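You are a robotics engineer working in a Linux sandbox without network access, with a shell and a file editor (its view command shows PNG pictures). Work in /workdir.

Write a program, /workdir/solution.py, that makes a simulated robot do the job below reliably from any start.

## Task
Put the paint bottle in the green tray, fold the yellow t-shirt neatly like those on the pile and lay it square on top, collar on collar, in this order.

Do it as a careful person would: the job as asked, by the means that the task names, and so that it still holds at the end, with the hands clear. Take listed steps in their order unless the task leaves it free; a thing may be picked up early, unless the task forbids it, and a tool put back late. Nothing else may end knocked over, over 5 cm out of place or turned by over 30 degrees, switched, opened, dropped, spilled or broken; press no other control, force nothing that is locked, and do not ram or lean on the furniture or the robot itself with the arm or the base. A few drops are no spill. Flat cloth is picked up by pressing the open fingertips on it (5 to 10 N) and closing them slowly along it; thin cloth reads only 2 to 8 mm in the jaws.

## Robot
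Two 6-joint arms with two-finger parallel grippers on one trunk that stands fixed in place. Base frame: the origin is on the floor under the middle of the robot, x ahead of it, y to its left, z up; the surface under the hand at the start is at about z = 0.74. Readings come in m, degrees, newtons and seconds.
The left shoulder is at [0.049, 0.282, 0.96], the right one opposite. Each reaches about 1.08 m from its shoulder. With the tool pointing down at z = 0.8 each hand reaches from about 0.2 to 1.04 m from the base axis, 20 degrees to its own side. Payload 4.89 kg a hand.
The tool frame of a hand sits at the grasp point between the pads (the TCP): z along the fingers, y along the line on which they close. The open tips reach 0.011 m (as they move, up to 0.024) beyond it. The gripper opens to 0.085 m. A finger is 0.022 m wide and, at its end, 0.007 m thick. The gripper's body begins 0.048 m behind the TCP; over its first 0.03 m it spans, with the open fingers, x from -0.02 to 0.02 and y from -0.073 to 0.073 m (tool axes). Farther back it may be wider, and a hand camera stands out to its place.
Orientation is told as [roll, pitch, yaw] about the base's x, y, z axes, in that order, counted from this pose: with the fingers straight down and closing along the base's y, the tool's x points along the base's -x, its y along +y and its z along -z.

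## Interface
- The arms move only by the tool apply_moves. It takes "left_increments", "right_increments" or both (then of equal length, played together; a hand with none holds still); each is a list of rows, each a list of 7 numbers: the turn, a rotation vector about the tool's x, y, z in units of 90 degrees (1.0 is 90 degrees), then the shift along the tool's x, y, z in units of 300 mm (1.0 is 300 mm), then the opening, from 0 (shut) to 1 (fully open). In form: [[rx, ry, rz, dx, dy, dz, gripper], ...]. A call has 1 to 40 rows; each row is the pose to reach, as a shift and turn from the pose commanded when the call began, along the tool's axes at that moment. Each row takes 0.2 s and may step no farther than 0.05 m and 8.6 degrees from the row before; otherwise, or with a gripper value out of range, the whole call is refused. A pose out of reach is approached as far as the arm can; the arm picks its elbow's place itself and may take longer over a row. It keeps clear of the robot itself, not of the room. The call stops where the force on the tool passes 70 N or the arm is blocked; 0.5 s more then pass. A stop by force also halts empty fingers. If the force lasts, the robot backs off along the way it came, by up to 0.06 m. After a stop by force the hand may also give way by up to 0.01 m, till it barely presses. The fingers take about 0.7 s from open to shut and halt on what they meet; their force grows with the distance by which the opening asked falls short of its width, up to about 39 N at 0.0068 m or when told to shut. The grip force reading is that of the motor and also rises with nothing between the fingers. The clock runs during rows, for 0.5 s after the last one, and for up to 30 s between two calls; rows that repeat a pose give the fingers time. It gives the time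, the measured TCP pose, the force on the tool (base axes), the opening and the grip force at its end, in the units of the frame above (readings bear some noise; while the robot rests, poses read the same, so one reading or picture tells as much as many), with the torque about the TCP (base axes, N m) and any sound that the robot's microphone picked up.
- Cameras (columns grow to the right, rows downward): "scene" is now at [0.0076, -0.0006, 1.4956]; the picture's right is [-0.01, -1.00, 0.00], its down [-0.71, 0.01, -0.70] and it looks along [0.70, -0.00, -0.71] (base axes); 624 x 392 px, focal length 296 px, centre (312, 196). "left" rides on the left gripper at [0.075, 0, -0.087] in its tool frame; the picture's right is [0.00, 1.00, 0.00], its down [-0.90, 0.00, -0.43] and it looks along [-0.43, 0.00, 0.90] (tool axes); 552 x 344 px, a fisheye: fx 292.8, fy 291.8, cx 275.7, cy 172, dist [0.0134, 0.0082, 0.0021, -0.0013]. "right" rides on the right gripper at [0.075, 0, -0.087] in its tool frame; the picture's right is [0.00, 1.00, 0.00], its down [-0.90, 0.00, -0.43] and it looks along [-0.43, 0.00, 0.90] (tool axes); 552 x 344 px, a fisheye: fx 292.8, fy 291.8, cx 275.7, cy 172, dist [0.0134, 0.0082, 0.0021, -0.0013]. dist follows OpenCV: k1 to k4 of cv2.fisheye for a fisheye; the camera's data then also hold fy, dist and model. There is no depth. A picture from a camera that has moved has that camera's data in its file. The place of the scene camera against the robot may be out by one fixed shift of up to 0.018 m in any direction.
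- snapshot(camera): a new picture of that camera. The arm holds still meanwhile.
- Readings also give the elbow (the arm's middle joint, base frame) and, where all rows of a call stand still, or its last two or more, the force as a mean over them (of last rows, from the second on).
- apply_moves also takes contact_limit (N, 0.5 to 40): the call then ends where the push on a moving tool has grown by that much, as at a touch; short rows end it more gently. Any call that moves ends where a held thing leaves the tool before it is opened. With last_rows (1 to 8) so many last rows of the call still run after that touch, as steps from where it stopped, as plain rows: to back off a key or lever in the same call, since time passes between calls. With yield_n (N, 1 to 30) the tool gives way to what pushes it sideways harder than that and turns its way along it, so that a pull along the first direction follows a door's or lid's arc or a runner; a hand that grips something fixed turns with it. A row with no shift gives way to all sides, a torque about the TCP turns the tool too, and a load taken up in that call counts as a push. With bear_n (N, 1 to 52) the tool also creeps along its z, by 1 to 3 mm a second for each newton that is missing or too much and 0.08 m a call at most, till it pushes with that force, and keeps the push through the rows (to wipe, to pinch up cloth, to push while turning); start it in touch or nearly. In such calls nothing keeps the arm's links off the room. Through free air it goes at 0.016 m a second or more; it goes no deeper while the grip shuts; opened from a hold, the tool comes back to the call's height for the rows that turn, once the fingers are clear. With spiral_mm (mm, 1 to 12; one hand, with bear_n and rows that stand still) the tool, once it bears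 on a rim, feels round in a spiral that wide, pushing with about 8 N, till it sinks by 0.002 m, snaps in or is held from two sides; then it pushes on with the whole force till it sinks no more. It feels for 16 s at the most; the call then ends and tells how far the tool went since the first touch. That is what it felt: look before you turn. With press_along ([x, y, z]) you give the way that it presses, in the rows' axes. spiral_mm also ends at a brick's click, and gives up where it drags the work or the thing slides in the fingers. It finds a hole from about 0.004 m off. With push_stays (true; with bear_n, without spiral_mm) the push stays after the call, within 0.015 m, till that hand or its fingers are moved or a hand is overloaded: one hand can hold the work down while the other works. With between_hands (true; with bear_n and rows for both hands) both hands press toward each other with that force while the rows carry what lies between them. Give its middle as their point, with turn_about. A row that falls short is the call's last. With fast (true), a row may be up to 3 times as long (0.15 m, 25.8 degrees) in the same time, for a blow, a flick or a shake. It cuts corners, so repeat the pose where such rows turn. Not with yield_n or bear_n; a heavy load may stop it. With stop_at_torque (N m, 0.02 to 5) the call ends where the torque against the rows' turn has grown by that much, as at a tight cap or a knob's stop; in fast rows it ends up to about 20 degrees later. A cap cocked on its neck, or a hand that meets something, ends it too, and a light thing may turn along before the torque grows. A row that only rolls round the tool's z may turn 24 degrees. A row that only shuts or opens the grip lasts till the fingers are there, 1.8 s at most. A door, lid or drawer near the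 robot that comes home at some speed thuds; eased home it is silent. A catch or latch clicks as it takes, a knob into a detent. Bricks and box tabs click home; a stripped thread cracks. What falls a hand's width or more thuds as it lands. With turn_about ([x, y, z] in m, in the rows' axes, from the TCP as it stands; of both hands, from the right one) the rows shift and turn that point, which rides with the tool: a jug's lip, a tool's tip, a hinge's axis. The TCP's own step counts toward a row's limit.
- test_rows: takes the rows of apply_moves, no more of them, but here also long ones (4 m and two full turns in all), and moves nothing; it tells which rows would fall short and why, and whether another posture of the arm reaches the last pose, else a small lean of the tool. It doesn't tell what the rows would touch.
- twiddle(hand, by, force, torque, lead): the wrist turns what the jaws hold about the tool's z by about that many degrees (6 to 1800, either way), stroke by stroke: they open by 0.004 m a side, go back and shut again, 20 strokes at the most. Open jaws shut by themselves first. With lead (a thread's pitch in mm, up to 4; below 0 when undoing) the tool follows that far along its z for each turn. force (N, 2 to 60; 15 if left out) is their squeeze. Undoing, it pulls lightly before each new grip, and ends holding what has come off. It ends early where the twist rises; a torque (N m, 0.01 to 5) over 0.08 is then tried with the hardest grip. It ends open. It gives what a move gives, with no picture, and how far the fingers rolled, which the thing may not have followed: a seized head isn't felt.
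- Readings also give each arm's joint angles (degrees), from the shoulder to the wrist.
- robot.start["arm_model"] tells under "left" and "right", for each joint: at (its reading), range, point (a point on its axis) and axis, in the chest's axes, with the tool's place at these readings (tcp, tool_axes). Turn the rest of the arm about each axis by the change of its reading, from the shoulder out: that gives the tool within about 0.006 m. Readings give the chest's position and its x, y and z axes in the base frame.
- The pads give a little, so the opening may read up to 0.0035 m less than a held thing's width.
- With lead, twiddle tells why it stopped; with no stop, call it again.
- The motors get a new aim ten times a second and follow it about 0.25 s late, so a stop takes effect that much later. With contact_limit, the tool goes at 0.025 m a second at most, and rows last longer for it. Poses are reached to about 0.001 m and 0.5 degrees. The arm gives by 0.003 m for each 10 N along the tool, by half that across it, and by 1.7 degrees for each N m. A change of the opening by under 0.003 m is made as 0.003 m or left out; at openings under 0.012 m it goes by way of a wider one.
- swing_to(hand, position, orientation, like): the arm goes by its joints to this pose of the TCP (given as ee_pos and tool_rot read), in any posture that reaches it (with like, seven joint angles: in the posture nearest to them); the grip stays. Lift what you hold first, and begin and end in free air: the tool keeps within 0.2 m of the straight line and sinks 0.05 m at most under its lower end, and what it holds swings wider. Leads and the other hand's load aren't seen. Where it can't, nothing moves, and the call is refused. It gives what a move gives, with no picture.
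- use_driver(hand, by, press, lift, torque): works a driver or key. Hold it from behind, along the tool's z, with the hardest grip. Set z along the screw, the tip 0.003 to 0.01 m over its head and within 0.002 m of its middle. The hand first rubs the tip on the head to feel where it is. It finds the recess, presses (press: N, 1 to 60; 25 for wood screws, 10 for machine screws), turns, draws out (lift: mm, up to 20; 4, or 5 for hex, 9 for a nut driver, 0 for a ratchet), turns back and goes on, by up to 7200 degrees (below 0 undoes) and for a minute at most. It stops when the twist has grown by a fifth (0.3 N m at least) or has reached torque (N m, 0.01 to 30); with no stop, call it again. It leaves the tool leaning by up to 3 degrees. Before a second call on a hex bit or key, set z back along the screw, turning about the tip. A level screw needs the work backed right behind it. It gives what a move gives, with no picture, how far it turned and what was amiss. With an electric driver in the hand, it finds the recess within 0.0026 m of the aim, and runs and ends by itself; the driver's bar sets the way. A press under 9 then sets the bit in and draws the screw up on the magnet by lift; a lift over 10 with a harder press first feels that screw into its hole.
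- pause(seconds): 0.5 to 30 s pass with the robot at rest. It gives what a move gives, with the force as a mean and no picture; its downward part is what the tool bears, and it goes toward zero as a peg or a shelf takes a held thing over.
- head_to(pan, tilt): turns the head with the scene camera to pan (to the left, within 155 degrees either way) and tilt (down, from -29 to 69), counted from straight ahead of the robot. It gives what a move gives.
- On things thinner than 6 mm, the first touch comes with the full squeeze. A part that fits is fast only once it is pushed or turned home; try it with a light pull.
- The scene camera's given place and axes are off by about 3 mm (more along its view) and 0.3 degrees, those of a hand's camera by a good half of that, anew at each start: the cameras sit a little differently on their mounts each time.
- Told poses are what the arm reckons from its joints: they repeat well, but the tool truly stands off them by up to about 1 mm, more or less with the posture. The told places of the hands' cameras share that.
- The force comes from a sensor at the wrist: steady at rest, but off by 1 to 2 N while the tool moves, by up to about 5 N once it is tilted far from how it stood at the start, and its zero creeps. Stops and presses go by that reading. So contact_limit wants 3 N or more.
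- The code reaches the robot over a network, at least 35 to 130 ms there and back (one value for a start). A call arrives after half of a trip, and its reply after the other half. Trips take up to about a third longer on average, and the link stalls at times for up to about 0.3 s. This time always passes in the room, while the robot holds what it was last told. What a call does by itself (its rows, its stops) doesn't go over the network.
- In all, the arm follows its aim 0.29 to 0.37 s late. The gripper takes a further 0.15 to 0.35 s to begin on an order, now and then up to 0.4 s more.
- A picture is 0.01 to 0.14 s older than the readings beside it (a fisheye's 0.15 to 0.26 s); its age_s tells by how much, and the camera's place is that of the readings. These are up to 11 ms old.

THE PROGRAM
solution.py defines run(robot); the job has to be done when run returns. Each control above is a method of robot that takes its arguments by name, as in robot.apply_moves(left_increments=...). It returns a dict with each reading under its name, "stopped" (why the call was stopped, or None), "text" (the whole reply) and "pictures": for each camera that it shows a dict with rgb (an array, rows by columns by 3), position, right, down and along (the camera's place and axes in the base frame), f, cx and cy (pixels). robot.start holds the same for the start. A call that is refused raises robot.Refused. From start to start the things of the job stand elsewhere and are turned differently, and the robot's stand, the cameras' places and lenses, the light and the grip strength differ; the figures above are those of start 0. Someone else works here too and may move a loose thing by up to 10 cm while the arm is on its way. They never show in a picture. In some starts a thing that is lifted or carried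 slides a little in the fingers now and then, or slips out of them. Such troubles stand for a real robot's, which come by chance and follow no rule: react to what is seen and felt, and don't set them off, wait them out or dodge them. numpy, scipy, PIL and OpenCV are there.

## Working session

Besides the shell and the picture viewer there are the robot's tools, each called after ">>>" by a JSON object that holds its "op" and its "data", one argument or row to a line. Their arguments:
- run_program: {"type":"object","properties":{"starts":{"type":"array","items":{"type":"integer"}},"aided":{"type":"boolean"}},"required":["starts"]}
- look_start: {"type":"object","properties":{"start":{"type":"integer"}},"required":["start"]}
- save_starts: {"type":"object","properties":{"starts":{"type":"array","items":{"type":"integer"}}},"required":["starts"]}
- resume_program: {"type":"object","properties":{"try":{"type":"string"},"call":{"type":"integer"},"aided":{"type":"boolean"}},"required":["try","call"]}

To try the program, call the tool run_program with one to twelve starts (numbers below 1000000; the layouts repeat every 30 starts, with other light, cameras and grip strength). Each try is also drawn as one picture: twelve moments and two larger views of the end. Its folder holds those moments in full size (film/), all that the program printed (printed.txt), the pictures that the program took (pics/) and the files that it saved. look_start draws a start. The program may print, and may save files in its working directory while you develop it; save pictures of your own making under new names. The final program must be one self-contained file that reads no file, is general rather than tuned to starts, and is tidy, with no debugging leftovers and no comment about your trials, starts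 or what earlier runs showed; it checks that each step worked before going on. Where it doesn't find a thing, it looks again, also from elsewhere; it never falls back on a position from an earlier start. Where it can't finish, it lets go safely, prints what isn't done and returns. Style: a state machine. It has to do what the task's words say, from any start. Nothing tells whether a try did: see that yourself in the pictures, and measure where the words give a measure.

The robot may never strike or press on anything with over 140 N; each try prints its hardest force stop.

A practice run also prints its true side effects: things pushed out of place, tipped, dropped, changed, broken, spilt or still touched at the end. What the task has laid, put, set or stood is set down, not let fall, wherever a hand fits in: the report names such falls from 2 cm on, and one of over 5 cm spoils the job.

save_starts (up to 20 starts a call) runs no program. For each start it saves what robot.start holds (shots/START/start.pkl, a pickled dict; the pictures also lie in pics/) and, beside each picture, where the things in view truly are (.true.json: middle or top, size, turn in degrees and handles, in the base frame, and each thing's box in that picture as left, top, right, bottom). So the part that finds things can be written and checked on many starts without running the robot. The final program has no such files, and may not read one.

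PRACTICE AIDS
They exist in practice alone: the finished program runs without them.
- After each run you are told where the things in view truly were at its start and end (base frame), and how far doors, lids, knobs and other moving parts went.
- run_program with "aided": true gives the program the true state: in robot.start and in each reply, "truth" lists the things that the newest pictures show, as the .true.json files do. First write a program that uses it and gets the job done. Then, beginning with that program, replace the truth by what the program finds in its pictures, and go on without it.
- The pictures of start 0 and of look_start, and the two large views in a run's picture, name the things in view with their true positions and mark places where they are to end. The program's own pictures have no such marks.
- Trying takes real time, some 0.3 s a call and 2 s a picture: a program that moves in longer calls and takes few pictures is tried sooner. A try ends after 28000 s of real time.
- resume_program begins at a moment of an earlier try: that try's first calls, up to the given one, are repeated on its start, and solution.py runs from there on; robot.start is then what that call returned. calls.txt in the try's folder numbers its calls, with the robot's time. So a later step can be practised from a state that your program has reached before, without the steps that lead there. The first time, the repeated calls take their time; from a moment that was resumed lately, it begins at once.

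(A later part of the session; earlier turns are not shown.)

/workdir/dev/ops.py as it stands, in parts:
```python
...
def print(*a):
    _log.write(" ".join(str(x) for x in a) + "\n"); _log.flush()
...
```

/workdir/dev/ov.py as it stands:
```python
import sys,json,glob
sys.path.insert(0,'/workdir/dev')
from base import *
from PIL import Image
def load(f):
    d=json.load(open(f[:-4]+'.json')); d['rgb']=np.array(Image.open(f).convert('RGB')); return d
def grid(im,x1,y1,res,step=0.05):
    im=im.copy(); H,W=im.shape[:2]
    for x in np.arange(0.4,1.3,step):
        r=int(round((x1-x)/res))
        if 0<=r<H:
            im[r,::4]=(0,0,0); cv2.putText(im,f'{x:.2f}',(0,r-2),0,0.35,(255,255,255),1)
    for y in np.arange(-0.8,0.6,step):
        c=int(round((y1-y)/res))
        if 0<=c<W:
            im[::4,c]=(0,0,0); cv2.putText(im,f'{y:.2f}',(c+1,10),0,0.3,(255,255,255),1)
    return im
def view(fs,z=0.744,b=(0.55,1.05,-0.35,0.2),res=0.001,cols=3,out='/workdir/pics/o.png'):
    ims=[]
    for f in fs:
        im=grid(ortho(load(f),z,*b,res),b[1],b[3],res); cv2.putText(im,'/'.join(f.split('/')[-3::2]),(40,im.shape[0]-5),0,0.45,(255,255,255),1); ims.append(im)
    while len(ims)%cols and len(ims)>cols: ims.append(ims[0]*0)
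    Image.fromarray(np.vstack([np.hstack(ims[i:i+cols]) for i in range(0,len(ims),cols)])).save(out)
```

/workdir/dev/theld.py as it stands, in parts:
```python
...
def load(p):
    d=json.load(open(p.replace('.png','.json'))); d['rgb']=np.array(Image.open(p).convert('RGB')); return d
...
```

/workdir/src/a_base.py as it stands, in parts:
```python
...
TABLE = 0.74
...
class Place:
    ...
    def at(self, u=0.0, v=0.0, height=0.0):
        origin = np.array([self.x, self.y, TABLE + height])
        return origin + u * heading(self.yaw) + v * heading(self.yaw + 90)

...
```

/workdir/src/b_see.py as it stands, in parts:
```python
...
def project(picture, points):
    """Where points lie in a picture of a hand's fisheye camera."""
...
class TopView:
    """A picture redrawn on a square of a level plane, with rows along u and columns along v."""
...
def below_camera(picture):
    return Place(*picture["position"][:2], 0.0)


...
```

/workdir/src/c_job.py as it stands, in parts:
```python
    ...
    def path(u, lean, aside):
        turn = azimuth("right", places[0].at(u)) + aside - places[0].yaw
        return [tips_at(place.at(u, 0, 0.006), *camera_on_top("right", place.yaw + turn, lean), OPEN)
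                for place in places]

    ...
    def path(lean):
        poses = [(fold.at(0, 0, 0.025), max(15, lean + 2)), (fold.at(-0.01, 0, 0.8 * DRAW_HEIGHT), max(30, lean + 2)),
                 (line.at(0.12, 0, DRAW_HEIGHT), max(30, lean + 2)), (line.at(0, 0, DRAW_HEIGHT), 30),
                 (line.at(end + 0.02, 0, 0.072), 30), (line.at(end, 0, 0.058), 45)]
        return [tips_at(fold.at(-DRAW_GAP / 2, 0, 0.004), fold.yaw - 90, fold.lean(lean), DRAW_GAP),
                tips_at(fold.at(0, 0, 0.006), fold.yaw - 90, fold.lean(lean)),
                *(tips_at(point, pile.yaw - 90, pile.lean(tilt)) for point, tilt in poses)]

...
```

>>> {"op": "run_program", "data": {
  "starts": [3420,3421,3423,3424,3426,3428,3430,3433,3434,3440,3443,3449],
  "aided": false
}}

```text
start 3420: the program ran to its end; ended at 292 s after 107 calls; force stops 0; side effects: none; picture: runs/052_start3420/film.png
truly, at the start (base frame, m): paint bottle middle [0.759, -0.299, 0.79], turned -88.0 degrees; green tray inside top [0.759, 0.193, 0.744], turned -81.0 degrees; yellow t-shirt middle [0.799, -0.075, 0.742], its own corners (two of the hem, then the upper outer ends) [[0.616, 0.06, 0.742], [0.616, -0.21, 0.745], [0.886, -0.285, 0.743], [0.887, 0.134, 0.743]], the middle of its top edge [0.96, -0.075, 0.742], 100% lying open; green tray middle [0.759, 0.193, 0.75], turned -81.0 degrees; folded yellow t-shirt middle [0.785, -0.473, 0.77], turned -68.0 degrees; folded yellow t-shirt middle [0.78, -0.466, 0.75], turned -71.0 degrees
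truly, at the end (base frame, m): paint bottle middle [0.757, 0.196, 0.794], turned -53.0 degrees; green tray inside top [0.759, 0.193, 0.744], turned -81.0 degrees; yellow t-shirt middle [0.773, -0.477, 0.791], its own corners (two of the hem, then the upper outer ends) [[0.839, -0.435, 0.789], [0.855, -0.49, 0.788], [0.808, -0.426, 0.795], [0.831, -0.503, 0.791]], the middle of its top edge [0.855, -0.442, 0.783], 28% lying open; folded yellow t-shirt middle [0.785, -0.473, 0.77], turned -68.0 degrees; folded yellow t-shirt middle [0.78, -0.466, 0.75], turned -71.0 degrees; paint pot strip middle [0.76, 0.65, 0.748], turned -12.0 degrees; green tray middle [0.759, 0.193, 0.75], turned -81.0 degrees
Done.

start 3421: the program ran to its end; ended at 330 s after 126 calls; force stops 0; side effects: none; picture: runs/052_start3421/film.png
truly, at the start (base frame, m): paint bottle middle [0.717, -0.269, 0.79], turned -60.0 degrees; green tray inside top [0.71, 0.182, 0.744], turned -100.0 degrees; yellow t-shirt middle [0.799, -0.075, 0.742], its own corners (two of the hem, then the upper outer ends) [[0.616, 0.06, 0.742], [0.617, -0.209, 0.745], [0.886, -0.284, 0.743], [0.886, 0.134, 0.743]], the middle of its top edge [0.96, -0.075, 0.742], 100% lying open; green tray middle [0.71, 0.182, 0.75], turned -100.0 degrees; folded yellow t-shirt middle [0.722, -0.497, 0.77], turned -94.0 degrees; folded yellow t-shirt middle [0.719, -0.498, 0.75], turned -97.0 degrees
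truly, at the end (base frame, m): paint bottle middle [0.711, 0.182, 0.794], turned -29.0 degrees; green tray inside top [0.71, 0.182, 0.744], turned -100.0 degrees; yellow t-shirt middle [0.713, -0.496, 0.792], its own corners (two of the hem, then the upper outer ends) [[0.795, -0.486, 0.789], [0.792, -0.54, 0.79], [0.754, -0.452, 0.795], [0.745, -0.54, 0.791]], the middle of its top edge [0.799, -0.505, 0.788], 27% lying open; folded yellow t-shirt middle [0.722, -0.497, 0.77], turned -94.0 degrees; folded yellow t-shirt middle [0.719, -0.498, 0.75], turned -97.0 degrees; paint pot strip middle [0.76, 0.65, 0.748], turned -12.0 degrees; green tray middle [0.71, 0.182, 0.75], turned -100.0 degrees
Done.

start 3423: the program ran to its end; ended at 94 s after 34 calls; force stops 0; side effects: none; picture: runs/052_start3423/film.png
truly, at the start (base frame, m): paint bottle middle [0.737, -0.242, 0.79], turned -66.0 degrees; green tray inside top [0.759, 0.196, 0.744], turned -87.0 degrees; yellow t-shirt middle [0.849, -0.025, 0.742], its own corners (two of the hem, then the upper outer ends) [[0.667, 0.109, 0.742], [0.666, -0.16, 0.745], [0.936, -0.235, 0.743], [0.937, 0.184, 0.743]], the middle of its top edge [1.01, -0.025, 0.742], 100% lying open; green tray middle [0.759, 0.196, 0.75], turned -87.0 degrees; folded yellow t-shirt middle [0.824, -0.451, 0.77], turned -93.0 degrees; folded yellow t-shirt middle [0.82, -0.451, 0.75], turned -96.0 degrees
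truly, at the end (base frame, m): paint bottle middle [0.737, -0.242, 0.79], turned -66.0 degrees; green tray inside top [0.759, 0.196, 0.744], turned -87.0 degrees; yellow t-shirt middle [0.849, -0.025, 0.742], its own corners (two of the hem, then the upper outer ends) [[0.667, 0.109, 0.742], [0.666, -0.16, 0.745], [0.936, -0.235, 0.743], [0.937, 0.184, 0.743]], the middle of its top edge [1.01, -0.025, 0.742], 100% lying open; paint pot strip middle [0.81, 0.7, 0.748], turned -12.0 degrees; folded yellow t-shirt middle [0.824, -0.451, 0.77], turned -93.0 degrees; folded yellow t-shirt middle [0.82, -0.451, 0.75], turned -96.0 degrees; green tray middle [0.759, 0.196, 0.75], turned -87.0 degrees
Giving up: no pile was found
Not done: put the paint bottle in the tray; fold the t-shirt; lay the t-shirt square on the pile

start 3424: the program ran to its end; ended at 324 s after 120 calls; force stops 0; side effects: none; picture: runs/052_start3424/film.png
truly, at the start (base frame, m): paint bottle middle [0.827, -0.309, 0.79], turned -105.0 degrees; green tray inside top [0.765, 0.2, 0.744], turned -85.0 degrees; yellow t-shirt middle [0.849, -0.075, 0.742], its own corners (two of the hem, then the upper outer ends) [[0.666, 0.059, 0.742], [0.666, -0.21, 0.745], [0.936, -0.285, 0.743], [0.937, 0.134, 0.743]], the middle of its top edge [1.01, -0.075, 0.742], 100% lying open; folded yellow t-shirt middle [0.808, -0.48, 0.77], turned -92.0 degrees; folded yellow t-shirt middle [0.804, -0.48, 0.75], turned -95.0 degrees; green tray middle [0.765, 0.2, 0.75], turned -85.0 degrees
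truly, at the end (base frame, m): paint bottle middle [0.767, 0.202, 0.794], turned -70.0 degrees; green tray inside top [0.765, 0.2, 0.744], turned -85.0 degrees; yellow t-shirt middle [0.795, -0.48, 0.791], its own corners (two of the hem, then the upper outer ends) [[0.878, -0.441, 0.785], [0.872, -0.513, 0.79], [0.841, -0.445, 0.794], [0.826, -0.524, 0.79]], the middle of its top edge [0.885, -0.484, 0.786], 28% lying open; folded yellow t-shirt middle [0.805, -0.487, 0.77], turned -95.0 degrees; folded yellow t-shirt middle [0.802, -0.486, 0.75], turned -97.0 degrees; paint pot strip middle [0.81, 0.65, 0.748], turned -12.0 degrees; green tray middle [0.765, 0.2, 0.75], turned -85.0 degrees
Done.

start 3426: the program ran to its end; ended at 298 s after 113 calls; force stops 0; side effects: none; picture: runs/052_start3426/film.png
truly, at the start (base frame, m): paint bottle middle [0.686, -0.191, 0.79], turned -74.0 degrees; green tray inside top [0.751, 0.177, 0.744], turned -91.0 degrees; yellow t-shirt middle [0.849, -0.025, 0.742], its own corners (two of the hem, then the upper outer ends) [[0.667, 0.109, 0.742], [0.666, -0.16, 0.745], [0.936, -0.235, 0.743], [0.937, 0.184, 0.743]], the middle of its top edge [1.01, -0.025, 0.742], 100% lying open; green tray middle [0.751, 0.177, 0.75], turned -91.0 degrees; folded yellow t-shirt middle [0.815, -0.416, 0.77], turned -100.0 degrees; folded yellow t-shirt middle [0.812, -0.42, 0.75], turned -102.0 degrees
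truly, at the end (base frame, m): paint bottle middle [0.751, 0.178, 0.794], turned -50.0 degrees; green tray inside top [0.751, 0.177, 0.744], turned -91.0 degrees; yellow t-shirt middle [0.806, -0.412, 0.791], its own corners (two of the hem, then the upper outer ends) [[0.894, -0.391, 0.789], [0.878, -0.458, 0.79], [0.849, -0.369, 0.795], [0.825, -0.468, 0.789]], the middle of its top edge [0.894, -0.423, 0.787], 27% lying open; folded yellow t-shirt middle [0.819, -0.42, 0.77], turned -100.0 degrees; folded yellow t-shirt middle [0.815, -0.423, 0.75], turned -103.0 degrees; paint pot strip middle [0.81, 0.7, 0.748], turned -12.0 degrees
Done.

start 3428: the program ran to its end; ended at 310 s after 114 calls; force stops 0; side effects: none; picture: runs/052_start3428/film.png
truly, at the start (base frame, m): paint bottle middle [0.714, -0.198, 0.79], turned -109.0 degrees; green tray inside top [0.753, 0.281, 0.744], turned -95.0 degrees; yellow t-shirt middle [0.849, 0.025, 0.742], its own corners (two of the hem, then the upper outer ends) [[0.667, 0.159, 0.742], [0.666, -0.11, 0.745], [0.936, -0.185, 0.743], [0.937, 0.234, 0.743]], the middle of its top edge [1.01, 0.025, 0.742], 100% lying open; folded yellow t-shirt middle [0.833, -0.37, 0.77], turned -70.0 degrees; folded yellow t-shirt middle [0.829, -0.362, 0.75], turned -73.0 degrees; green tray middle [0.753, 0.281, 0.75], turned -95.0 degrees
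truly, at the end (base frame, m): paint bottle middle [0.752, 0.284, 0.794], turned -79.0 degrees; green tray inside top [0.753, 0.281, 0.744], turned -95.0 degrees; yellow t-shirt middle [0.824, -0.369, 0.791], its own corners (two of the hem, then the upper outer ends) [[0.889, -0.324, 0.79], [0.915, -0.385, 0.791], [0.842, -0.313, 0.794], [0.882, -0.39, 0.789]], the middle of its top edge [0.905, -0.337, 0.786], 28% lying open; folded yellow t-shirt middle [0.833, -0.37, 0.77], turned -70.0 degrees; green tray middle [0.753, 0.281, 0.75], turned -95.0 degrees; folded yellow t-shirt middle [0.829, -0.362, 0.75], turned -73.0 degrees; long wall middle [0.683, -0.83, 0.762], turned 90.0 degrees; paint pot strip middle [0.81, 0.75, 0.748], turned -12.0 degrees; long wall middle [0.735, -0.83, 0.762], turned -90.0 degrees
Done.

start 3430: the program ran to its end; ended at 311 s after 115 calls; force stops 0; side effects: none; picture: runs/052_start3430/film.png
truly, at the start (base frame, m): paint bottle middle [0.688, -0.32, 0.79], turned -109.0 degrees; green tray inside top [0.739, 0.147, 0.744], turned -95.0 degrees; yellow t-shirt middle [0.849, -0.125, 0.742], its own corners (two of the hem, then the upper outer ends) [[0.666, 0.01, 0.742], [0.667, -0.259, 0.745], [0.936, -0.334, 0.743], [0.936, 0.084, 0.743]], the middle of its top edge [1.01, -0.125, 0.742], 100% lying open; green tray middle [0.739, 0.147, 0.75], turned -95.0 degrees; folded yellow t-shirt middle [0.857, -0.515, 0.77], turned -113.0 degrees; folded yellow t-shirt middle [0.854, -0.515, 0.75], turned -115.0 degrees
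truly, at the end (base frame, m): paint bottle middle [0.735, 0.15, 0.794], turned -71.0 degrees; green tray inside top [0.739, 0.147, 0.744], turned -95.0 degrees; yellow t-shirt middle [0.848, -0.508, 0.792], its own corners (two of the hem, then the upper outer ends) [[0.936, -0.515, 0.789], [0.905, -0.567, 0.79], [0.898, -0.473, 0.793], [0.868, -0.548, 0.791]], the middle of its top edge [0.928, -0.54, 0.786], 27% lying open; paint pot strip middle [0.81, 0.6, 0.748], turned -12.0 degrees; folded yellow t-shirt middle [0.859, -0.52, 0.77], turned -116.0 degrees; folded yellow t-shirt middle [0.856, -0.517, 0.75], turned -118.0 degrees
Done.

start 3433: the program ran to its end; ended at 309 s after 113 calls; force stops 0; side effects: none; picture: runs/052_start3433/film.png
truly, at the start (base frame, m): paint bottle middle [0.74, -0.209, 0.79], turned -101.0 degrees; green tray inside top [0.746, 0.192, 0.744], turned -105.0 degrees; yellow t-shirt middle [0.849, -0.025, 0.742], its own corners (two of the hem, then the upper outer ends) [[0.667, 0.109, 0.742], [0.666, -0.16, 0.745], [0.936, -0.235, 0.743], [0.937, 0.184, 0.743]], the middle of its top edge [1.01, -0.025, 0.742], 100% lying open; green tray middle [0.746, 0.192, 0.75], turned -105.0 degrees; folded yellow t-shirt middle [0.89, -0.357, 0.77], turned -71.0 degrees; folded yellow t-shirt middle [0.886, -0.35, 0.75], turned -74.0 degrees
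truly, at the end (base frame, m): paint bottle middle [0.745, 0.195, 0.794], turned -71.0 degrees; green tray inside top [0.746, 0.192, 0.744], turned -105.0 degrees; yellow t-shirt middle [0.878, -0.361, 0.792], its own corners (two of the hem, then the upper outer ends) [[0.948, -0.304, 0.787], [0.956, -0.369, 0.79], [0.907, -0.309, 0.794], [0.916, -0.364, 0.787]], the middle of its top edge [0.96, -0.33, 0.785], 27% lying open; paint pot strip middle [0.81, 0.7, 0.748], turned -12.0 degrees; folded yellow t-shirt middle [0.899, -0.355, 0.77], turned -72.0 degrees; green tray middle [0.746, 0.192, 0.75], turned -105.0 degrees; folded yellow t-shirt middle [0.895, -0.348, 0.75], turned -75.0 degrees
Done.

start 3434: the program ran to its end; ended at 303 s after 115 calls; force stops 0; side effects: none; picture: runs/052_start3434/film.png
truly, at the start (base frame, m): paint bottle middle [0.738, -0.298, 0.79], turned -83.0 degrees; green tray inside top [0.737, 0.165, 0.744], turned -87.0 degrees; yellow t-shirt middle [0.849, -0.075, 0.742], its own corners (two of the hem, then the upper outer ends) [[0.666, 0.06, 0.742], [0.667, -0.209, 0.745], [0.936, -0.284, 0.743], [0.936, 0.134, 0.743]], the middle of its top edge [1.01, -0.075, 0.742], 100% lying open; green tray middle [0.737, 0.165, 0.75], turned -87.0 degrees; folded yellow t-shirt middle [0.851, -0.471, 0.77], turned -68.0 degrees; folded yellow t-shirt middle [0.846, -0.463, 0.75], turned -71.0 degrees
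truly, at the end (base frame, m): paint bottle middle [0.737, 0.167, 0.794], turned -50.0 degrees; green tray inside top [0.737, 0.165, 0.744], turned -87.0 degrees; yellow t-shirt middle [0.842, -0.471, 0.791], its own corners (two of the hem, then the upper outer ends) [[0.907, -0.42, 0.789], [0.931, -0.482, 0.791], [0.864, -0.413, 0.794], [0.89, -0.507, 0.79]], the middle of its top edge [0.923, -0.433, 0.785], 27% lying open; folded yellow t-shirt middle [0.852, -0.471, 0.77], turned -68.0 degrees; folded yellow t-shirt middle [0.847, -0.464, 0.75], turned -71.0 degrees; paint pot strip middle [0.81, 0.65, 0.748], turned -12.0 degrees
Done.

start 3440: the program ran to its end; ended at 301 s after 115 calls; force stops 0; side effects: none; picture: runs/052_start3440/film.png
truly, at the start (base frame, m): paint bottle middle [0.846, -0.292, 0.79], turned -99.0 degrees; green tray inside top [0.798, 0.202, 0.744], turned -66.0 degrees; yellow t-shirt middle [0.849, -0.075, 0.742], its own corners (two of the hem, then the upper outer ends) [[0.666, 0.06, 0.742], [0.667, -0.209, 0.745], [0.936, -0.284, 0.743], [0.936, 0.134, 0.743]], the middle of its top edge [1.01, -0.075, 0.742], 100% lying open; folded yellow t-shirt middle [0.825, -0.489, 0.77], turned -112.0 degrees; folded yellow t-shirt middle [0.822, -0.49, 0.75], turned -115.0 degrees; green tray middle [0.798, 0.202, 0.75], turned -66.0 degrees
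truly, at the end (base frame, m): paint bottle middle [0.801, 0.204, 0.794], turned -67.0 degrees; green tray inside top [0.798, 0.202, 0.744], turned -66.0 degrees; yellow t-shirt middle [0.818, -0.484, 0.791], its own corners (two of the hem, then the upper outer ends) [[0.904, -0.488, 0.789], [0.866, -0.554, 0.79], [0.876, -0.468, 0.794], [0.842, -0.529, 0.789]], the middle of its top edge [0.897, -0.53, 0.785], 29% lying open; folded yellow t-shirt middle [0.825, -0.489, 0.77], turned -112.0 degrees; folded yellow t-shirt middle [0.822, -0.49, 0.75], turned -115.0 degrees; paint pot strip middle [0.81, 0.65, 0.748], turned -12.0 degrees
Done.

start 3443: the program ran to its end; ended at 309 s after 114 calls; force stops 0; side effects: none; picture: runs/052_start3443/film.png
truly, at the start (base frame, m): paint bottle middle [0.678, -0.243, 0.79], turned -80.0 degrees; green tray inside top [0.749, 0.187, 0.744], turned -59.0 degrees; yellow t-shirt middle [0.849, -0.075, 0.742], its own corners (two of the hem, then the upper outer ends) [[0.666, 0.06, 0.742], [0.667, -0.209, 0.745], [0.936, -0.284, 0.743], [0.936, 0.134, 0.743]], the middle of its top edge [1.01, -0.075, 0.742], 100% lying open; green tray middle [0.749, 0.187, 0.75], turned -59.0 degrees
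truly, at the end (base frame, m): paint bottle middle [0.748, 0.191, 0.794], turned -50.0 degrees; green tray inside top [0.749, 0.187, 0.744], turned -59.0 degrees; yellow t-shirt middle [0.852, -0.43, 0.791], its own corners (two of the hem, then the upper outer ends) [[0.949, -0.404, 0.789], [0.922, -0.478, 0.79], [0.897, -0.39, 0.795], [0.854, -0.488, 0.793]], the middle of its top edge [0.938, -0.45, 0.786], 27% lying open; paint pot strip middle [0.81, 0.65, 0.748], turned -12.0 degrees; folded yellow t-shirt middle [0.863, -0.437, 0.77], turned -105.0 degrees; folded yellow t-shirt middle [0.859, -0.441, 0.75], turned -108.0 degrees
Done.

start 3449: the program ran to its end; ended at 318 s after 122 calls; force stops 0; side effects: none; picture: runs/052_start3449/film.png
truly, at the start (base frame, m): paint bottle middle [0.76, -0.303, 0.79], turned -108.0 degrees; green tray inside top [0.76, 0.129, 0.744], turned -87.0 degrees; yellow t-shirt middle [0.849, -0.125, 0.742], its own corners (two of the hem, then the upper outer ends) [[0.666, 0.01, 0.742], [0.667, -0.259, 0.745], [0.936, -0.334, 0.743], [0.936, 0.084, 0.743]], the middle of its top edge [1.01, -0.125, 0.742], 100% lying open; green tray middle [0.76, 0.129, 0.75], turned -87.0 degrees; folded yellow t-shirt middle [0.803, -0.526, 0.77], turned -126.0 degrees; folded yellow t-shirt middle [0.801, -0.518, 0.75], turned -128.0 degrees
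truly, at the end (base frame, m): paint bottle middle [0.76, 0.129, 0.794], turned -76.0 degrees; green tray inside top [0.76, 0.129, 0.744], turned -87.0 degrees; yellow t-shirt middle [0.795, -0.518, 0.792], its own corners (two of the hem, then the upper outer ends) [[0.88, -0.54, 0.789], [0.834, -0.583, 0.791], [0.85, -0.5, 0.794], [0.812, -0.562, 0.794]], the middle of its top edge [0.868, -0.567, 0.786], 28% lying open; folded yellow t-shirt middle [0.801, -0.531, 0.77], turned -130.0 degrees; folded yellow t-shirt middle [0.799, -0.523, 0.75], turned -132.0 degrees; paint pot strip middle [0.81, 0.6, 0.748], turned -12.0 degrees
Done.
```

```bash
cd /workdir && ls runs/052_start3423/pics | grep png | tr '\n' ' ' && sed -n 1,149p src/b_see.py && python3 - <<'E'
import glob
from PIL import Image
fs=[f for f in sorted(glob.glob('/workdir/runs/052_start3423/pics/*right.png')) if '000' not in f.split('/')[-1]][:4]
W=Image.new('RGB',(1104,688))
for i,f in enumerate(fs): W.paste(Image.open(f),(552*(i%2),344*(i//2)))
W.save('/workdir/pics/o2.png'); print(fs)
E
```

```text
000_left.png 000_right.png 000_scene.png 004_right.png 008_right.png 012_left.png 016_right.png 021_left.png 025_right.png 029_right.png 033_left.png 037_right.png 042_left.png # ------------------------------------------------------------------------------------ perception

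def mirrored(half, middle=0.0):
    return np.array(half + [(u, -v) for u, v in reversed(half)]) - (middle, 0.0)


# Outlines as (u, v) about their middles. The hem lies HEM before the shirt's middle.
HEM = 0.178
SLEEVE_END = 0.215
COLLAR = [(0.345, 0.055), (0.356, 0.047), (0.343, 0.025)]
SHIRT = mirrored([(0.0, 0.135), (0.204, 0.135), (0.19, 0.172), (0.266, SLEEVE_END), (0.336, 0.08)] + COLLAR, HEM)
STRIP = mirrored([(0.0, 0.078), (0.337, 0.073)] + COLLAR, HEM)
PACKET = mirrored([(-0.086, 0.068), (-0.074, 0.079), (0.064, 0.081), (0.078, 0.066)])
TRAY = mirrored([(-0.075, 0.055), (0.075, 0.055)])

# How high the outlines of the folded things lie.
PACKET_LEVEL, PILE_LEVEL, STACK_LEVEL = 0.012, 0.033, 0.048

# The bottle's parts from the foot up: heights and radii at both ends, and how red the part is.
# The label covers only a share of the body.
BOTTLE_RADIUS = 0.019
BOTTLE_PARTS = [((0.0, 0.012), (0.019, 0.019), 1.0), ((0.012, 0.061), (0.0195, 0.0195), 0.35),
                ((0.061, 0.066), (0.019, 0.019), 1.0), ((0.066, 0.082), (0.019, 0.013), 1.0),
                ((0.082, 0.1), (0.013, 0.013), 0.0)]


@dataclass(frozen=True, order=True)
class Bottle(Place):
    """The bottle's middle; if it lies, the yaw points to its cap."""
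    upright: bool


@dataclass(frozen=True, order=True)
class Folded(Place):
    """The middle of a folded shirt, with the yaw toward its collar, its size, print and border."""
    length: float
    width: float
    mark: Place
    border: list

    def border_from(self, place):
        """The u and v of the border in a place's frame."""
        return np.transpose([place.local(point) for point in self.border])


def project(picture, points):
    """Where points lie in a picture of a hand's fisheye camera."""
    offset = points - np.array(picture["position"])
    x, y, z = (offset @ np.array(picture[axis]) for axis in ("right", "down", "along"))
    radius = np.hypot(x, y) + 1e-9
    angle = np.arctan2(radius, z)
    scale = angle * np.polyval([*picture["dist"][::-1], 1.0], angle ** 2) / radius
    column = picture["cx"] + picture["f"] * x * scale
    row = picture["cy"] + picture["fy"] * y * scale
    return (column - 0.5).astype(np.float32), (row - 0.5).astype(np.float32)


class TopView:
    """A picture redrawn on a square of a level plane, with rows along u and columns along v."""

    def __init__(self, picture, place, half, height, pixel=0.002):
        self.place, self.height, self.pixel, self.middle = place, height, pixel, int(round(half / pixel))
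        steps = (np.arange(2 * self.middle + 1) - self.middle) * pixel
        self.u, self.v = np.meshgrid(steps, steps, indexing="ij")
        points = place.at(self.u[..., None], self.v[..., None], height)
        smooth = cv2.GaussianBlur(np.asarray(picture["rgb"], np.float32), (0, 0), 0.7)
        red, green, blue = cv2.split(cv2.remap(smooth, *project(picture, points), cv2.INTER_LINEAR))
        self.warmth, self.blueness = red - green, blue - red
        self.paleness = np.min([red, green, blue], axis=0) / 255
        self.redness = np.maximum(0, red - 2 * green + np.minimum(green, blue))
        self.green = (green > red + 25) & (green > blue + 15)
        self.table = (blue > red + 5) & (blue > 60) & ~self.green
        light = np.median(blue[self.table]) if self.table.any() else 150
        # Cloth is yellow, orange in the shade and white in glare; what is greenish and dull is not cloth.
        bright = red > light * np.where(red > green, 0.7, 0.92)
        warm = (red > blue + np.where(red > 240, -4, 12)) & (red > 0.9 * green)
        self.cloth = bright & warm & (green > np.minimum(0.78 * red, (red + blue) / 2))

    def spot(self, row, column):
        return self.place.moved((row - self.middle) * self.pixel, (column - self.middle) * self.pixel)

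    def fill(self, points, half):
        """A mask of the given half width in pixels with a polygon of (u, v) about its middle."""
        corners = np.round((points[:, ::-1] / self.pixel + half) * 16).astype(np.int32)
        return cv2.fillPoly(np.zeros((2 * half + 1,) * 2, np.uint8), [corners], 1, shift=4)

    def peak(self, evidence, template, allowed=True):
        response = cv2.filter2D(evidence, -1, template, borderType=cv2.BORDER_CONSTANT) * allowed
        row, column = np.unravel_index(np.argmax(response), response.shape)
        return float(response[row, column]), self.spot(row, column)

    def match(self, inside, outline, yaws, slack, allowed=True):
        """Fit an outline to the border between a mask and the table. Gives (score up to 1, place)."""
        evidence = inside.astype(np.float32) - self.table
        half = int((np.linalg.norm(outline, axis=1).max() + 3 * slack) / self.pixel)

        def attempt(yaw):
            turn = Rotation.from_euler("z", yaw - self.place.yaw, degrees=True).as_matrix()[:2, :2]
            mask = self.fill(outline @ turn.T, half)
            depth = (cv2.distanceTransform(mask, cv2.DIST_L2, 5)
                     - cv2.distanceTransform(1 - mask, cv2.DIST_L2, 5)) * self.pixel / slack
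            template = depth * np.exp(-depth ** 2 / 2)
            score, spot = self.peak(evidence, template / np.abs(template).sum(), allowed)
            return score, spot.facing(yaw)

        coarse = max(attempt(yaw) for yaw in yaws)[1].yaw
        near = [attempt(coarse + turn) for turn in range(-5, 6)]
        curve = np.polyfit(range(-5, 6), [score for score, _ in near], 2)
        return attempt(coarse + np.clip(-curve[1] / (2 * curve[0]), -5, 5)) if curve[0] < 0 else max(near)

    def cloth_border(self):
        """The u and v of the border of the largest patch of cloth."""
        mask = cv2.morphologyEx(self.cloth.astype(np.uint8), cv2.MORPH_OPEN, np.ones((5, 5)))
        borders = cv2.findContours(mask, cv2.RETR_EXTERNAL, cv2.CHAIN_APPROX_NONE)[0]
        columns, rows = max(borders, key=cv2.contourArea)[:, 0].T
        return self.u[rows, columns], self.v[rows, columns]


def below_camera(picture):
    return Place(*picture["position"][:2], 0.0)


def find_spread(picture, outline, height, slack, yaws=range(0, 360, 6)):
    """The middle of the flat shirt or of the strip, with the yaw toward the collar."""
    view = TopView(picture, below_camera(picture), 0.6, height, 0.004)
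    rough = view.match(view.cloth, outline, yaws, 0.013)[1]
    view = TopView(picture, rough, 0.28, height)
    score, place = view.match(view.cloth, outline, [rough.yaw], slack)
    return place if score > 0.6 else None


def find_strip(picture, yaw):
    """The strip's outline is much alike both ways round, so it is sought near the yaw it was laid with."""
    return find_spread(picture, STRIP, 0.01, 0.011, yaw + np.arange(-60, 61, 6))


def find_print(picture, near, height):
    """The middle between the red and the blue hand, with the yaw toward the collar."""
    view = TopView(picture, near, 0.07, height, 0.001)
    on_cloth = cv2.morphologyEx(view.cloth.astype(np.uint8), cv2.MORPH_CLOSE, np.ones((41, 41))) > 0
    palm = cv2.getStructuringElement(cv2.MORPH_ELLIPSE, (23, 23)).astype(np.float32)
    central = on_cloth & (np.hypot(view.u, view.v) < 0.062)
    (red_score, red), (blue_score, blue) = (view.peak(tint, palm / palm.sum(), central)
                                            for tint in (view.warmth, view.blueness))
    if min(red_score, blue_score) < 12 or not 0.035 < red.distance(blue) < 0.065:
        return None
    return Place(*(red.at() + blue.at())[:2] / 2, wrap(bearing(red.at() - blue.at()) - 90))


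['/workdir/runs/052_start3423/pics/004_right.png', '/workdir/runs/052_start3423/pics/008_right.png', '/workdir/runs/052_start3423/pics/016_right.png', '/workdir/runs/052_start3423/pics/025_right.png']
```

View /workdir/pics/o2.png

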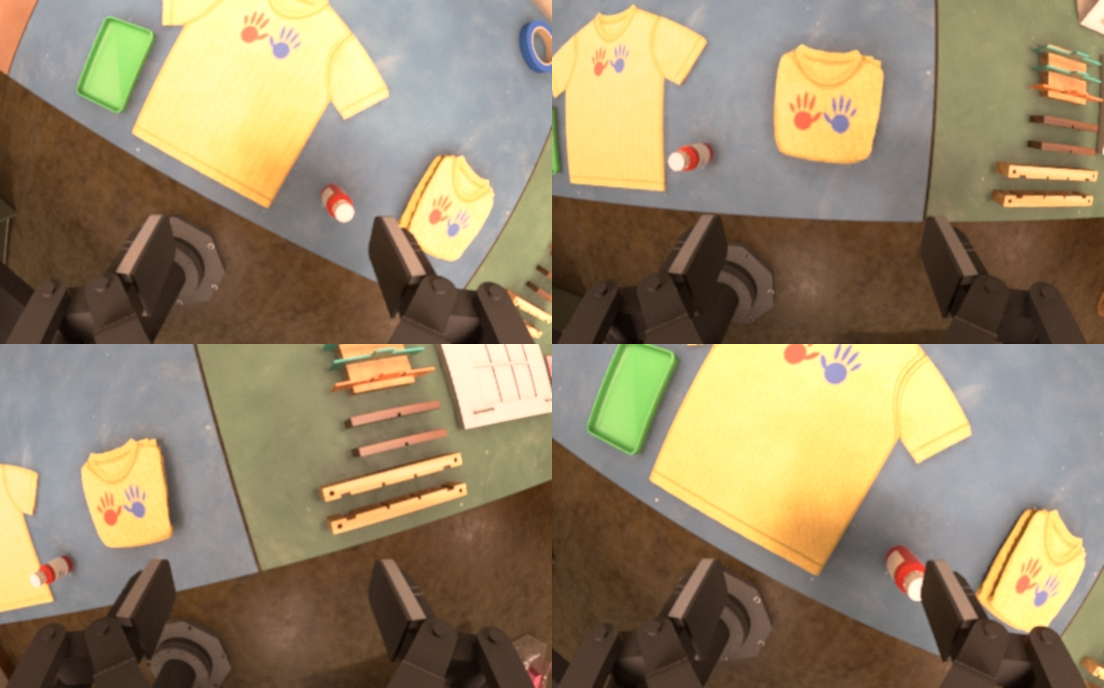

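```bash
cd /workdir && sed -n 170,260p src/b_see.py | sed -n '22,90p' && cat dev/tsee2.py && ls dev/*.py | tr '\n' ' ' && cat > /tmp/c.py <<'E'
import sys; sys.path.insert(0,'/workdir/dev')
from tsee2 import *
from PIL import Image
r='/workdir/runs/052_start3423/pics/'
T=[]
for n in ('008_right','029_right','012_left'):
    p=load(r+n+'.png'); v=TopView(p,below_camera(p),.5,.033,.002)
    im=cv2.remap(np.ascontiguousarray(p['rgb']),*project(p,v.place.at(v.u[...,None],v.v[...,None],.033)),cv2.INTER_LINEAR)
    m=np.zeros_like(im); m[v.table]=(0,0,255); m[v.cloth]=(255,255,0); m[v.green]=(0,255,0)
    T.append(np.vstack([im[::-1,::-1],m[::-1,::-1]]))
p=load(r+'008_right.png')
for c in [(200,100),(350,100),(280,190),(280,20),(200,190),(240,140),(420,100),(280,140)]: print(c,p['rgb'][c[1]-2:c[1]+3,c[0]-2:c[0]+3].mean((0,1)).round())
Image.fromarray(np.hstack(T)).resize((1128,752)).save('/workdir/pics/o2.png')
E
python3 /tmp/c.py
```

```text
def match_bottle(picture, view, guess):
    """Shift a guess to where the view's red fits the bottle's best. Gives (correlation, bottle)."""
    half = int(0.07 / view.pixel)
    template = np.zeros((2 * half + 1,) * 2, np.float32)
    for hull, red in bottle_parts(picture, guess, view.height):
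        template[view.fill(hull, half) > 0] = red
    response = cv2.matchTemplate(view.redness, cv2.GaussianBlur(template, (0, 0), 1.0), cv2.TM_CCOEFF_NORMED)
    row, column = np.unravel_index(np.argmax(response), response.shape)
    spot = view.spot(row + half, column + half)
    return float(response[row, column]), replace(guess, x=spot.x, y=spot.y)


def fit_bottle(picture, spot, upright):
    """The best fit near a spot. A lying bottle's red is much alike both ways round, so its cap counts too."""
    def merit(fit):
        cap = TopView(picture, fit[1].moved(0.041), 0.005, 0.031, 0.001)
        return fit[0] + 0.3 * cap.paleness.mean()

    height, yaws, turns = (0.06, [0], [0]) if upright else (BOTTLE_RADIUS, range(-180, 180, 10), [0, 180])
    wide = TopView(picture, spot, 0.12, height)
    rough = max(match_bottle(picture, wide, Bottle(spot.x, spot.y, yaw, upright)) for yaw in yaws)[1]
    close = TopView(picture, rough.facing(0), 0.1, height, 0.001)
    return max((match_bottle(picture, close, replace(rough, yaw=wrap(rough.yaw + turn))) for turn in turns), key=merit)


def find_bottle(picture):
    """Try a standing and a lying bottle at each red patch of about the right size."""
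    view = TopView(picture, below_camera(picture), 0.5, 0.04)
    patches = cv2.dilate((view.redness > 55).astype(np.uint8), np.ones((7, 7)))
    _, _, stats, middles = cv2.connectedComponentsWithStats(patches)
    fits = [fit_bottle(picture, view.spot(row, column), upright)
            for area, (column, row) in zip(stats[1:, cv2.CC_STAT_AREA], middles[1:]) if 100 < area < 2500
            for upright in (True, False)]
    score, bottle = max(fits, key=lambda fit: fit[0], default=(0.0, None))
    return bottle if score > 0.74 else None
import sys,glob,types,time,re
sys.path.insert(0,'/workdir/dev')
from ov import load
mod=types.ModuleType('sol'); sys.modules['sol']=mod; G=mod.__dict__
exec(''.join(open(f'/workdir/src/{f}.py').read() for f in ('a_base','b_see','c_job')),G); globals().update({k:v for k,v in G.items() if not k.startswith('__')})
sc=[]; _m=TopView.match
def m(s,*a,**k): r=_m(s,*a,**k); sc.append(round(r[0],2)); return r
TopView.match=m
def fm(p):
    s=str(sc[-1]); sc.clear()
    return 'None '+s if p is None else '%.3f %.3f %.1f'%(p.x,p.y,p.yaw)+(' L%.3f W%.3f m(%.3f,%.3f,%.0f)'%(p.length,p.width,*p.local(p.mark),p.mark.yaw) if hasattr(p,'length') else '')+' s'+s
if __name__=='__main__':
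  for r in sorted(glob.glob('/workdir/runs/019_*')):
    fs=sorted(glob.glob(r+'/pics/*right.png')); t=time.time(); pile=Place(.808,-.48,0)
    print(r[-4:],fm(find_spread(load(fs[1]),STRIP,.01,.011)),'|',fm(find_folded(load(fs[2]),PACKET_LEVEL,pile)),'|',fm(find_folded(load(fs[3]),PACKET_LEVEL,pile)),'|',fm(find_folded(load(fs[4]),STACK_LEVEL)),'%.1f'%(time.time()-t))
dev/audit.py dev/base.py dev/calls.py dev/cast.py dev/chk.py dev/cmpmask.py dev/col.py dev/col2.py dev/cov.py dev/crease.py dev/crease2.py dev/crease3.py dev/ends.py dev/fake.py dev/fake2.py dev/fin.py dev/fin2.py dev/final_027.py dev/final_030.py dev/final_031.py dev/final_038.py dev/final_040.py dev/final_043.py dev/final_046.py dev/final_047.py dev/final_048.py dev/final_052.py dev/final_next.py dev/flat2.py dev/hem.py dev/lay.py dev/lib.py dev/moved.py dev/multi.py dev/ops.py dev/ov.py dev/p1.py dev/p10.py dev/p11.py dev/p12.py dev/p13.py dev/p2.py dev/p3.py dev/p4.py dev/p5.py dev/p6.py dev/p7.py dev/p8.py dev/p9.py dev/rep.py dev/seq.py dev/sheet.py dev/sheet2.py dev/strips.py dev/strips2.py dev/synth.py dev/tb.py dev/tb2.py dev/theld.py dev/tly.py dev/tly2.py dev/tmp.py dev/top.py dev/treg.py dev/trig.py dev/tsee.py dev/tsee2.py dev/v20.py dev/v23.py dev/v24.py dev/v25.py dev/v26.py dev/v28.py dev/v29.py dev/v32.py dev/v33.py dev/v34.py dev/v36.py dev/v39.py dev/v42.py dev/v44.py dev/v45.py dev/v49.py dev/v50.py dev/vsmoke.py dev/warm.py dev/wrap.py dev/wv.py (200, 100) [161. 160. 161.]
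(350, 100) [149. 146. 147.]
(280, 190) [148. 141. 141.]
(280, 20) [154. 153. 156.]
(200, 190) [144. 141. 142.]
(240, 140) [255. 223. 123.]
(420, 100) [152. 147. 106.]
(280, 140) [255. 215. 110.]
```

View /workdir/pics/o2.png

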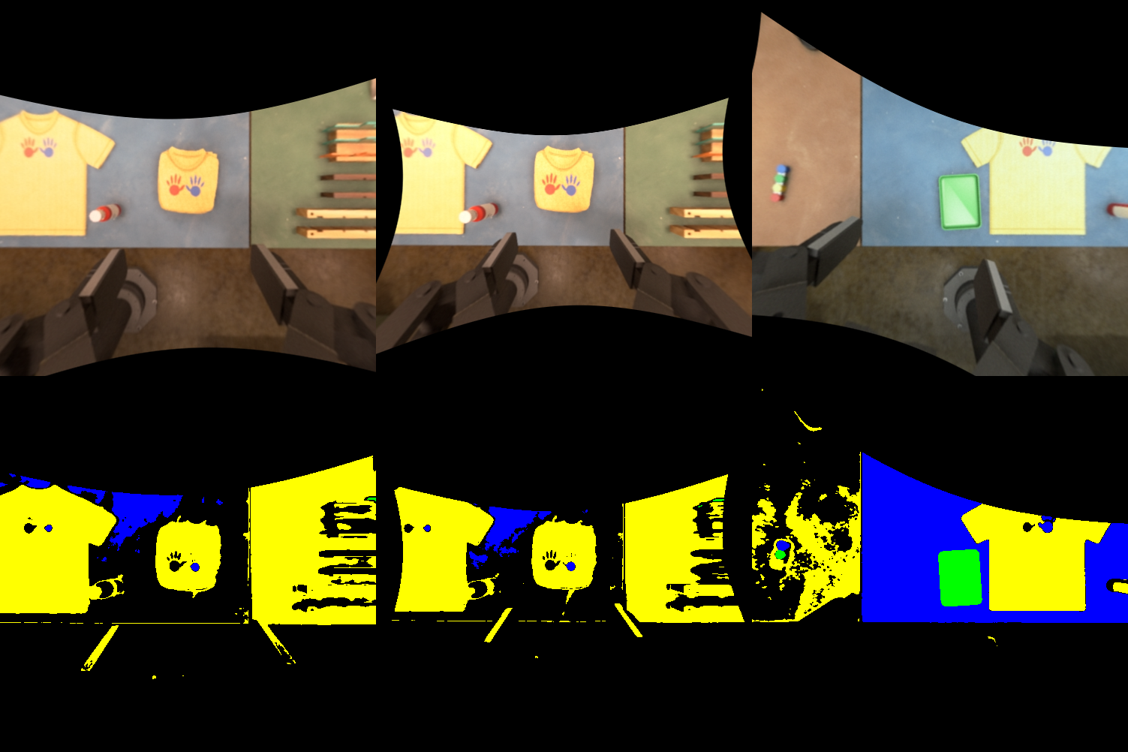

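```bash
cd /workdir && cat dev/ov.py | head -20 && cat dev/cast.py && cat dev/audit.py && ls shots | wc -l && cat > dev/tcol.py <<'E'
"""table colour of every hand-camera picture"""
import sys; sys.path.insert(0,'/workdir/dev')
from tsee2 import *
import os,pickle
def tcol(p):
    x,y=np.meshgrid(np.arange(.64,1.1,.01),np.arange(-.6,.35,.01))
    c,r=project(p,np.dstack([x,y,x*0+TABLE]))
    px=cv2.remap(np.asarray(p['rgb'],np.float32),c,r,cv2.INTER_LINEAR).reshape(-1,3)
    px=px[px[:,2]>60]
    if len(px)<20: return np.zeros(3),len(px)
    k=px[:,2]/(px[:,0]+1)
    return np.median(px[k>=np.quantile(k,.6)],axis=0),len(px)
def one(f):
    c,n=tcol(load(f)); return f,c,n
if __name__=='__main__':
    from multiprocessing import Pool
    fs=[f for r in sorted(glob.glob('/workdir/runs/0[2-5]*')) if int(os.path.basename(r)[:3])>=27 for f in sorted(glob.glob(r+'/pics/*t.png'))]+sorted(glob.glob('/workdir/shots/*/pics/*t.png'))
    with Pool(4) as p: R=p.map(one,fs,50)
    pickle.dump(R,open('/tmp/tcol.pkl','wb'))
    D={}
    for f,c,n in R:
        if n>=20: D.setdefault((re.findall(r'(\d+)/pics',f)[0],f[-8:-4]),[]).append(c)
    M={k:np.median(v,axis=0) for k,v in D.items()}; A=np.array(list(M.values())); print(len(R),len(A))
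    q=[0,.01,.05,.25,.5,.75,.95,.99,1]
    print('B/R',np.quantile(A[:,2]/A[:,0],q).round(2)); print('G/R',np.quantile(A[:,1]/A[:,0],q).round(2)); print('B/G',np.quantile(A[:,2]/A[:,1],q).round(2)); print('B',np.quantile(A[:,2],q).round())
    S=sorted(M,key=lambda k:M[k][2]/M[k][0])
    for k in S[:8]+S[-4:]: print(k,M[k].round(),len(D[k]))
    print('n',np.quantile([n for _,_,n in R],q))
E
python3 dev/tcol.py
```

```text
import sys,json,glob
sys.path.insert(0,'/workdir/dev')
from base import *
from PIL import Image
def load(f):
    d=json.load(open(f[:-4]+'.json')); d['rgb']=np.array(Image.open(f).convert('RGB')); return d
def grid(im,x1,y1,res,step=0.05):
    im=im.copy(); H,W=im.shape[:2]
    for x in np.arange(0.4,1.3,step):
        r=int(round((x1-x)/res))
        if 0<=r<H:
            im[r,::4]=(0,0,0); cv2.putText(im,f'{x:.2f}',(0,r-2),0,0.35,(255,255,255),1)
    for y in np.arange(-0.8,0.6,step):
        c=int(round((y1-y)/res))
        if 0<=c<W:
            im[::4,c]=(0,0,0); cv2.putText(im,f'{y:.2f}',(c+1,10),0,0.3,(255,255,255),1)
    return im
def view(fs,z=0.744,b=(0.55,1.05,-0.35,0.2),res=0.001,cols=3,out='/workdir/pics/o.png'):
    ims=[]
    for f in fs:
import glob,numpy as np,re
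from PIL import Image
R=[]
for f in glob.glob('/workdir/runs/0[2-4]*/pics/*_right.png')+glob.glob('/workdir/runs/0[2-4]*/pics/*_left.png')+glob.glob('/workdir/shots/*/pics/*[tf]t.png'):
    n=re.search(r'(?:start|shots/)(\d+)',f)[1]; R.append((n,f.split('_')[-1][0],f))
seen={}
for n,h,f in sorted(R,key=lambda x:x[2]): seen.setdefault((n,h),[]).append(f)
out=[]
for k,fs in seen.items():
    f=fs[min(len(fs)-1,2)]; im=np.asarray(Image.open(f).convert('RGB').resize((69,43),Image.BOX),float).reshape(-1,3); im=im[im.sum(1)>200]
    d=im[:,2]/im[:,0]; t=np.median(im[(d>np.percentile(d,70))],axis=0); out.append((round(t[2]/t[0],2),k,t.round().tolist(),f))
out.sort(); print(len(out),np.percentile([o[0] for o in out],[1,5,25,50,75,95,99]).round(2))
for o in out[:8]+out[-2:]: print(o[:3])
Image.fromarray(np.hstack([np.asarray(Image.open(o[3]).convert('RGB').resize((390,243))) for o in out[:4]])).save('/workdir/pics/o.png')
"""audit.py runs: spread of every cloth measure and match score over saved pictures, to spot outliers"""
import sys,glob; sys.path.insert(0,'/workdir/dev')
from fin import *
import tsee2
def one(r):
    P=pick(r); fs=shots(r)[0]; P['flat']=fs[fs.index(P['strip'])-1]; n=r.split('start')[-1]; out=[]
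    for k in ('flat','strip','pk0','pk','pile','st0'):
        pic=load(P[k]); tsee2.sc.clear()
        p=find_spread(pic,SHIRT,.004,.008) if k=='flat' else find_strip(pic,0) if k=='strip' else find_folded(pic,dict(pk0=.012,pk=.012,pile=.033).get(k,.048))
        if p is None: print('NONE',n,k); continue
        m=dict(score=tsee2.sc[-1])
        if k in('flat','strip','pk0'): m['yaw']=p.yaw
        if hasattr(p,'length'): m.update(L=p.length*1e3,W=p.width*1e3,mu=p.local(p.mark)[0]*1e3,mv=p.local(p.mark)[1]*1e3,myaw=wrap(p.mark.yaw-p.yaw))
        out.append((n,k,m))
    return out
if __name__=='__main__':
    from multiprocessing import Pool
    runs=sum((glob.glob(f'/workdir/runs/{k}_*') for k in sys.argv[1].split(',')),[])
    with Pool(4) as p: R=sum(p.map(one,runs),[])
    for k in ('flat','strip','pk0','pk','pile','st0'):
        D=[x for x in R if x[1]==k]; s=k
        for q in D[0][2]:
            o=sorted(D,key=lambda x:x[2][q]); g=lambda x:('%.2f' if q=='score' else '%.0f')%x[2][q]
            s+=f" | {q} {g(o[0])}({o[0][0]}) {g(o[len(o)//2])} {g(o[-1])}({o[-1][0]})"
        print(s)
30
4876 458
B/R [1.01 1.24 1.29 1.36 1.41 1.47 1.56 1.62 1.87]
G/R [0.98 1.12 1.16 1.21 1.24 1.27 1.31 1.34 1.49]
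B/G [1.   1.06 1.09 1.12 1.14 1.17 1.21 1.24 1.26]
B [134. 151. 163. 184. 197. 212. 232. 248. 255.]
('3423', 'ight') [158. 155. 159.] 7
('5', 'ight') [246. 254. 254.] 1
('3136', 'ight') [164. 182. 194.] 4
('3332', 'ight') [150. 167. 182.] 25
('3440', 'left') [151. 167. 187.] 6
('3016', 'ight') [136. 156. 168.] 15
('3157', 'ight') [120. 139. 150.] 26
('3381', 'left') [122. 137. 153.] 6
('3392', 'ight') [133. 173. 217.] 17
('3328', 'ight') [148. 203. 242.] 7
('3184', 'ight') [132. 175. 220.] 9
('3245', 'left') [126. 188. 236.] 6
n [ 716.    757.    996.   1501.75 2101.5  2774.   3561.25 3738.75 4141.  ]
```

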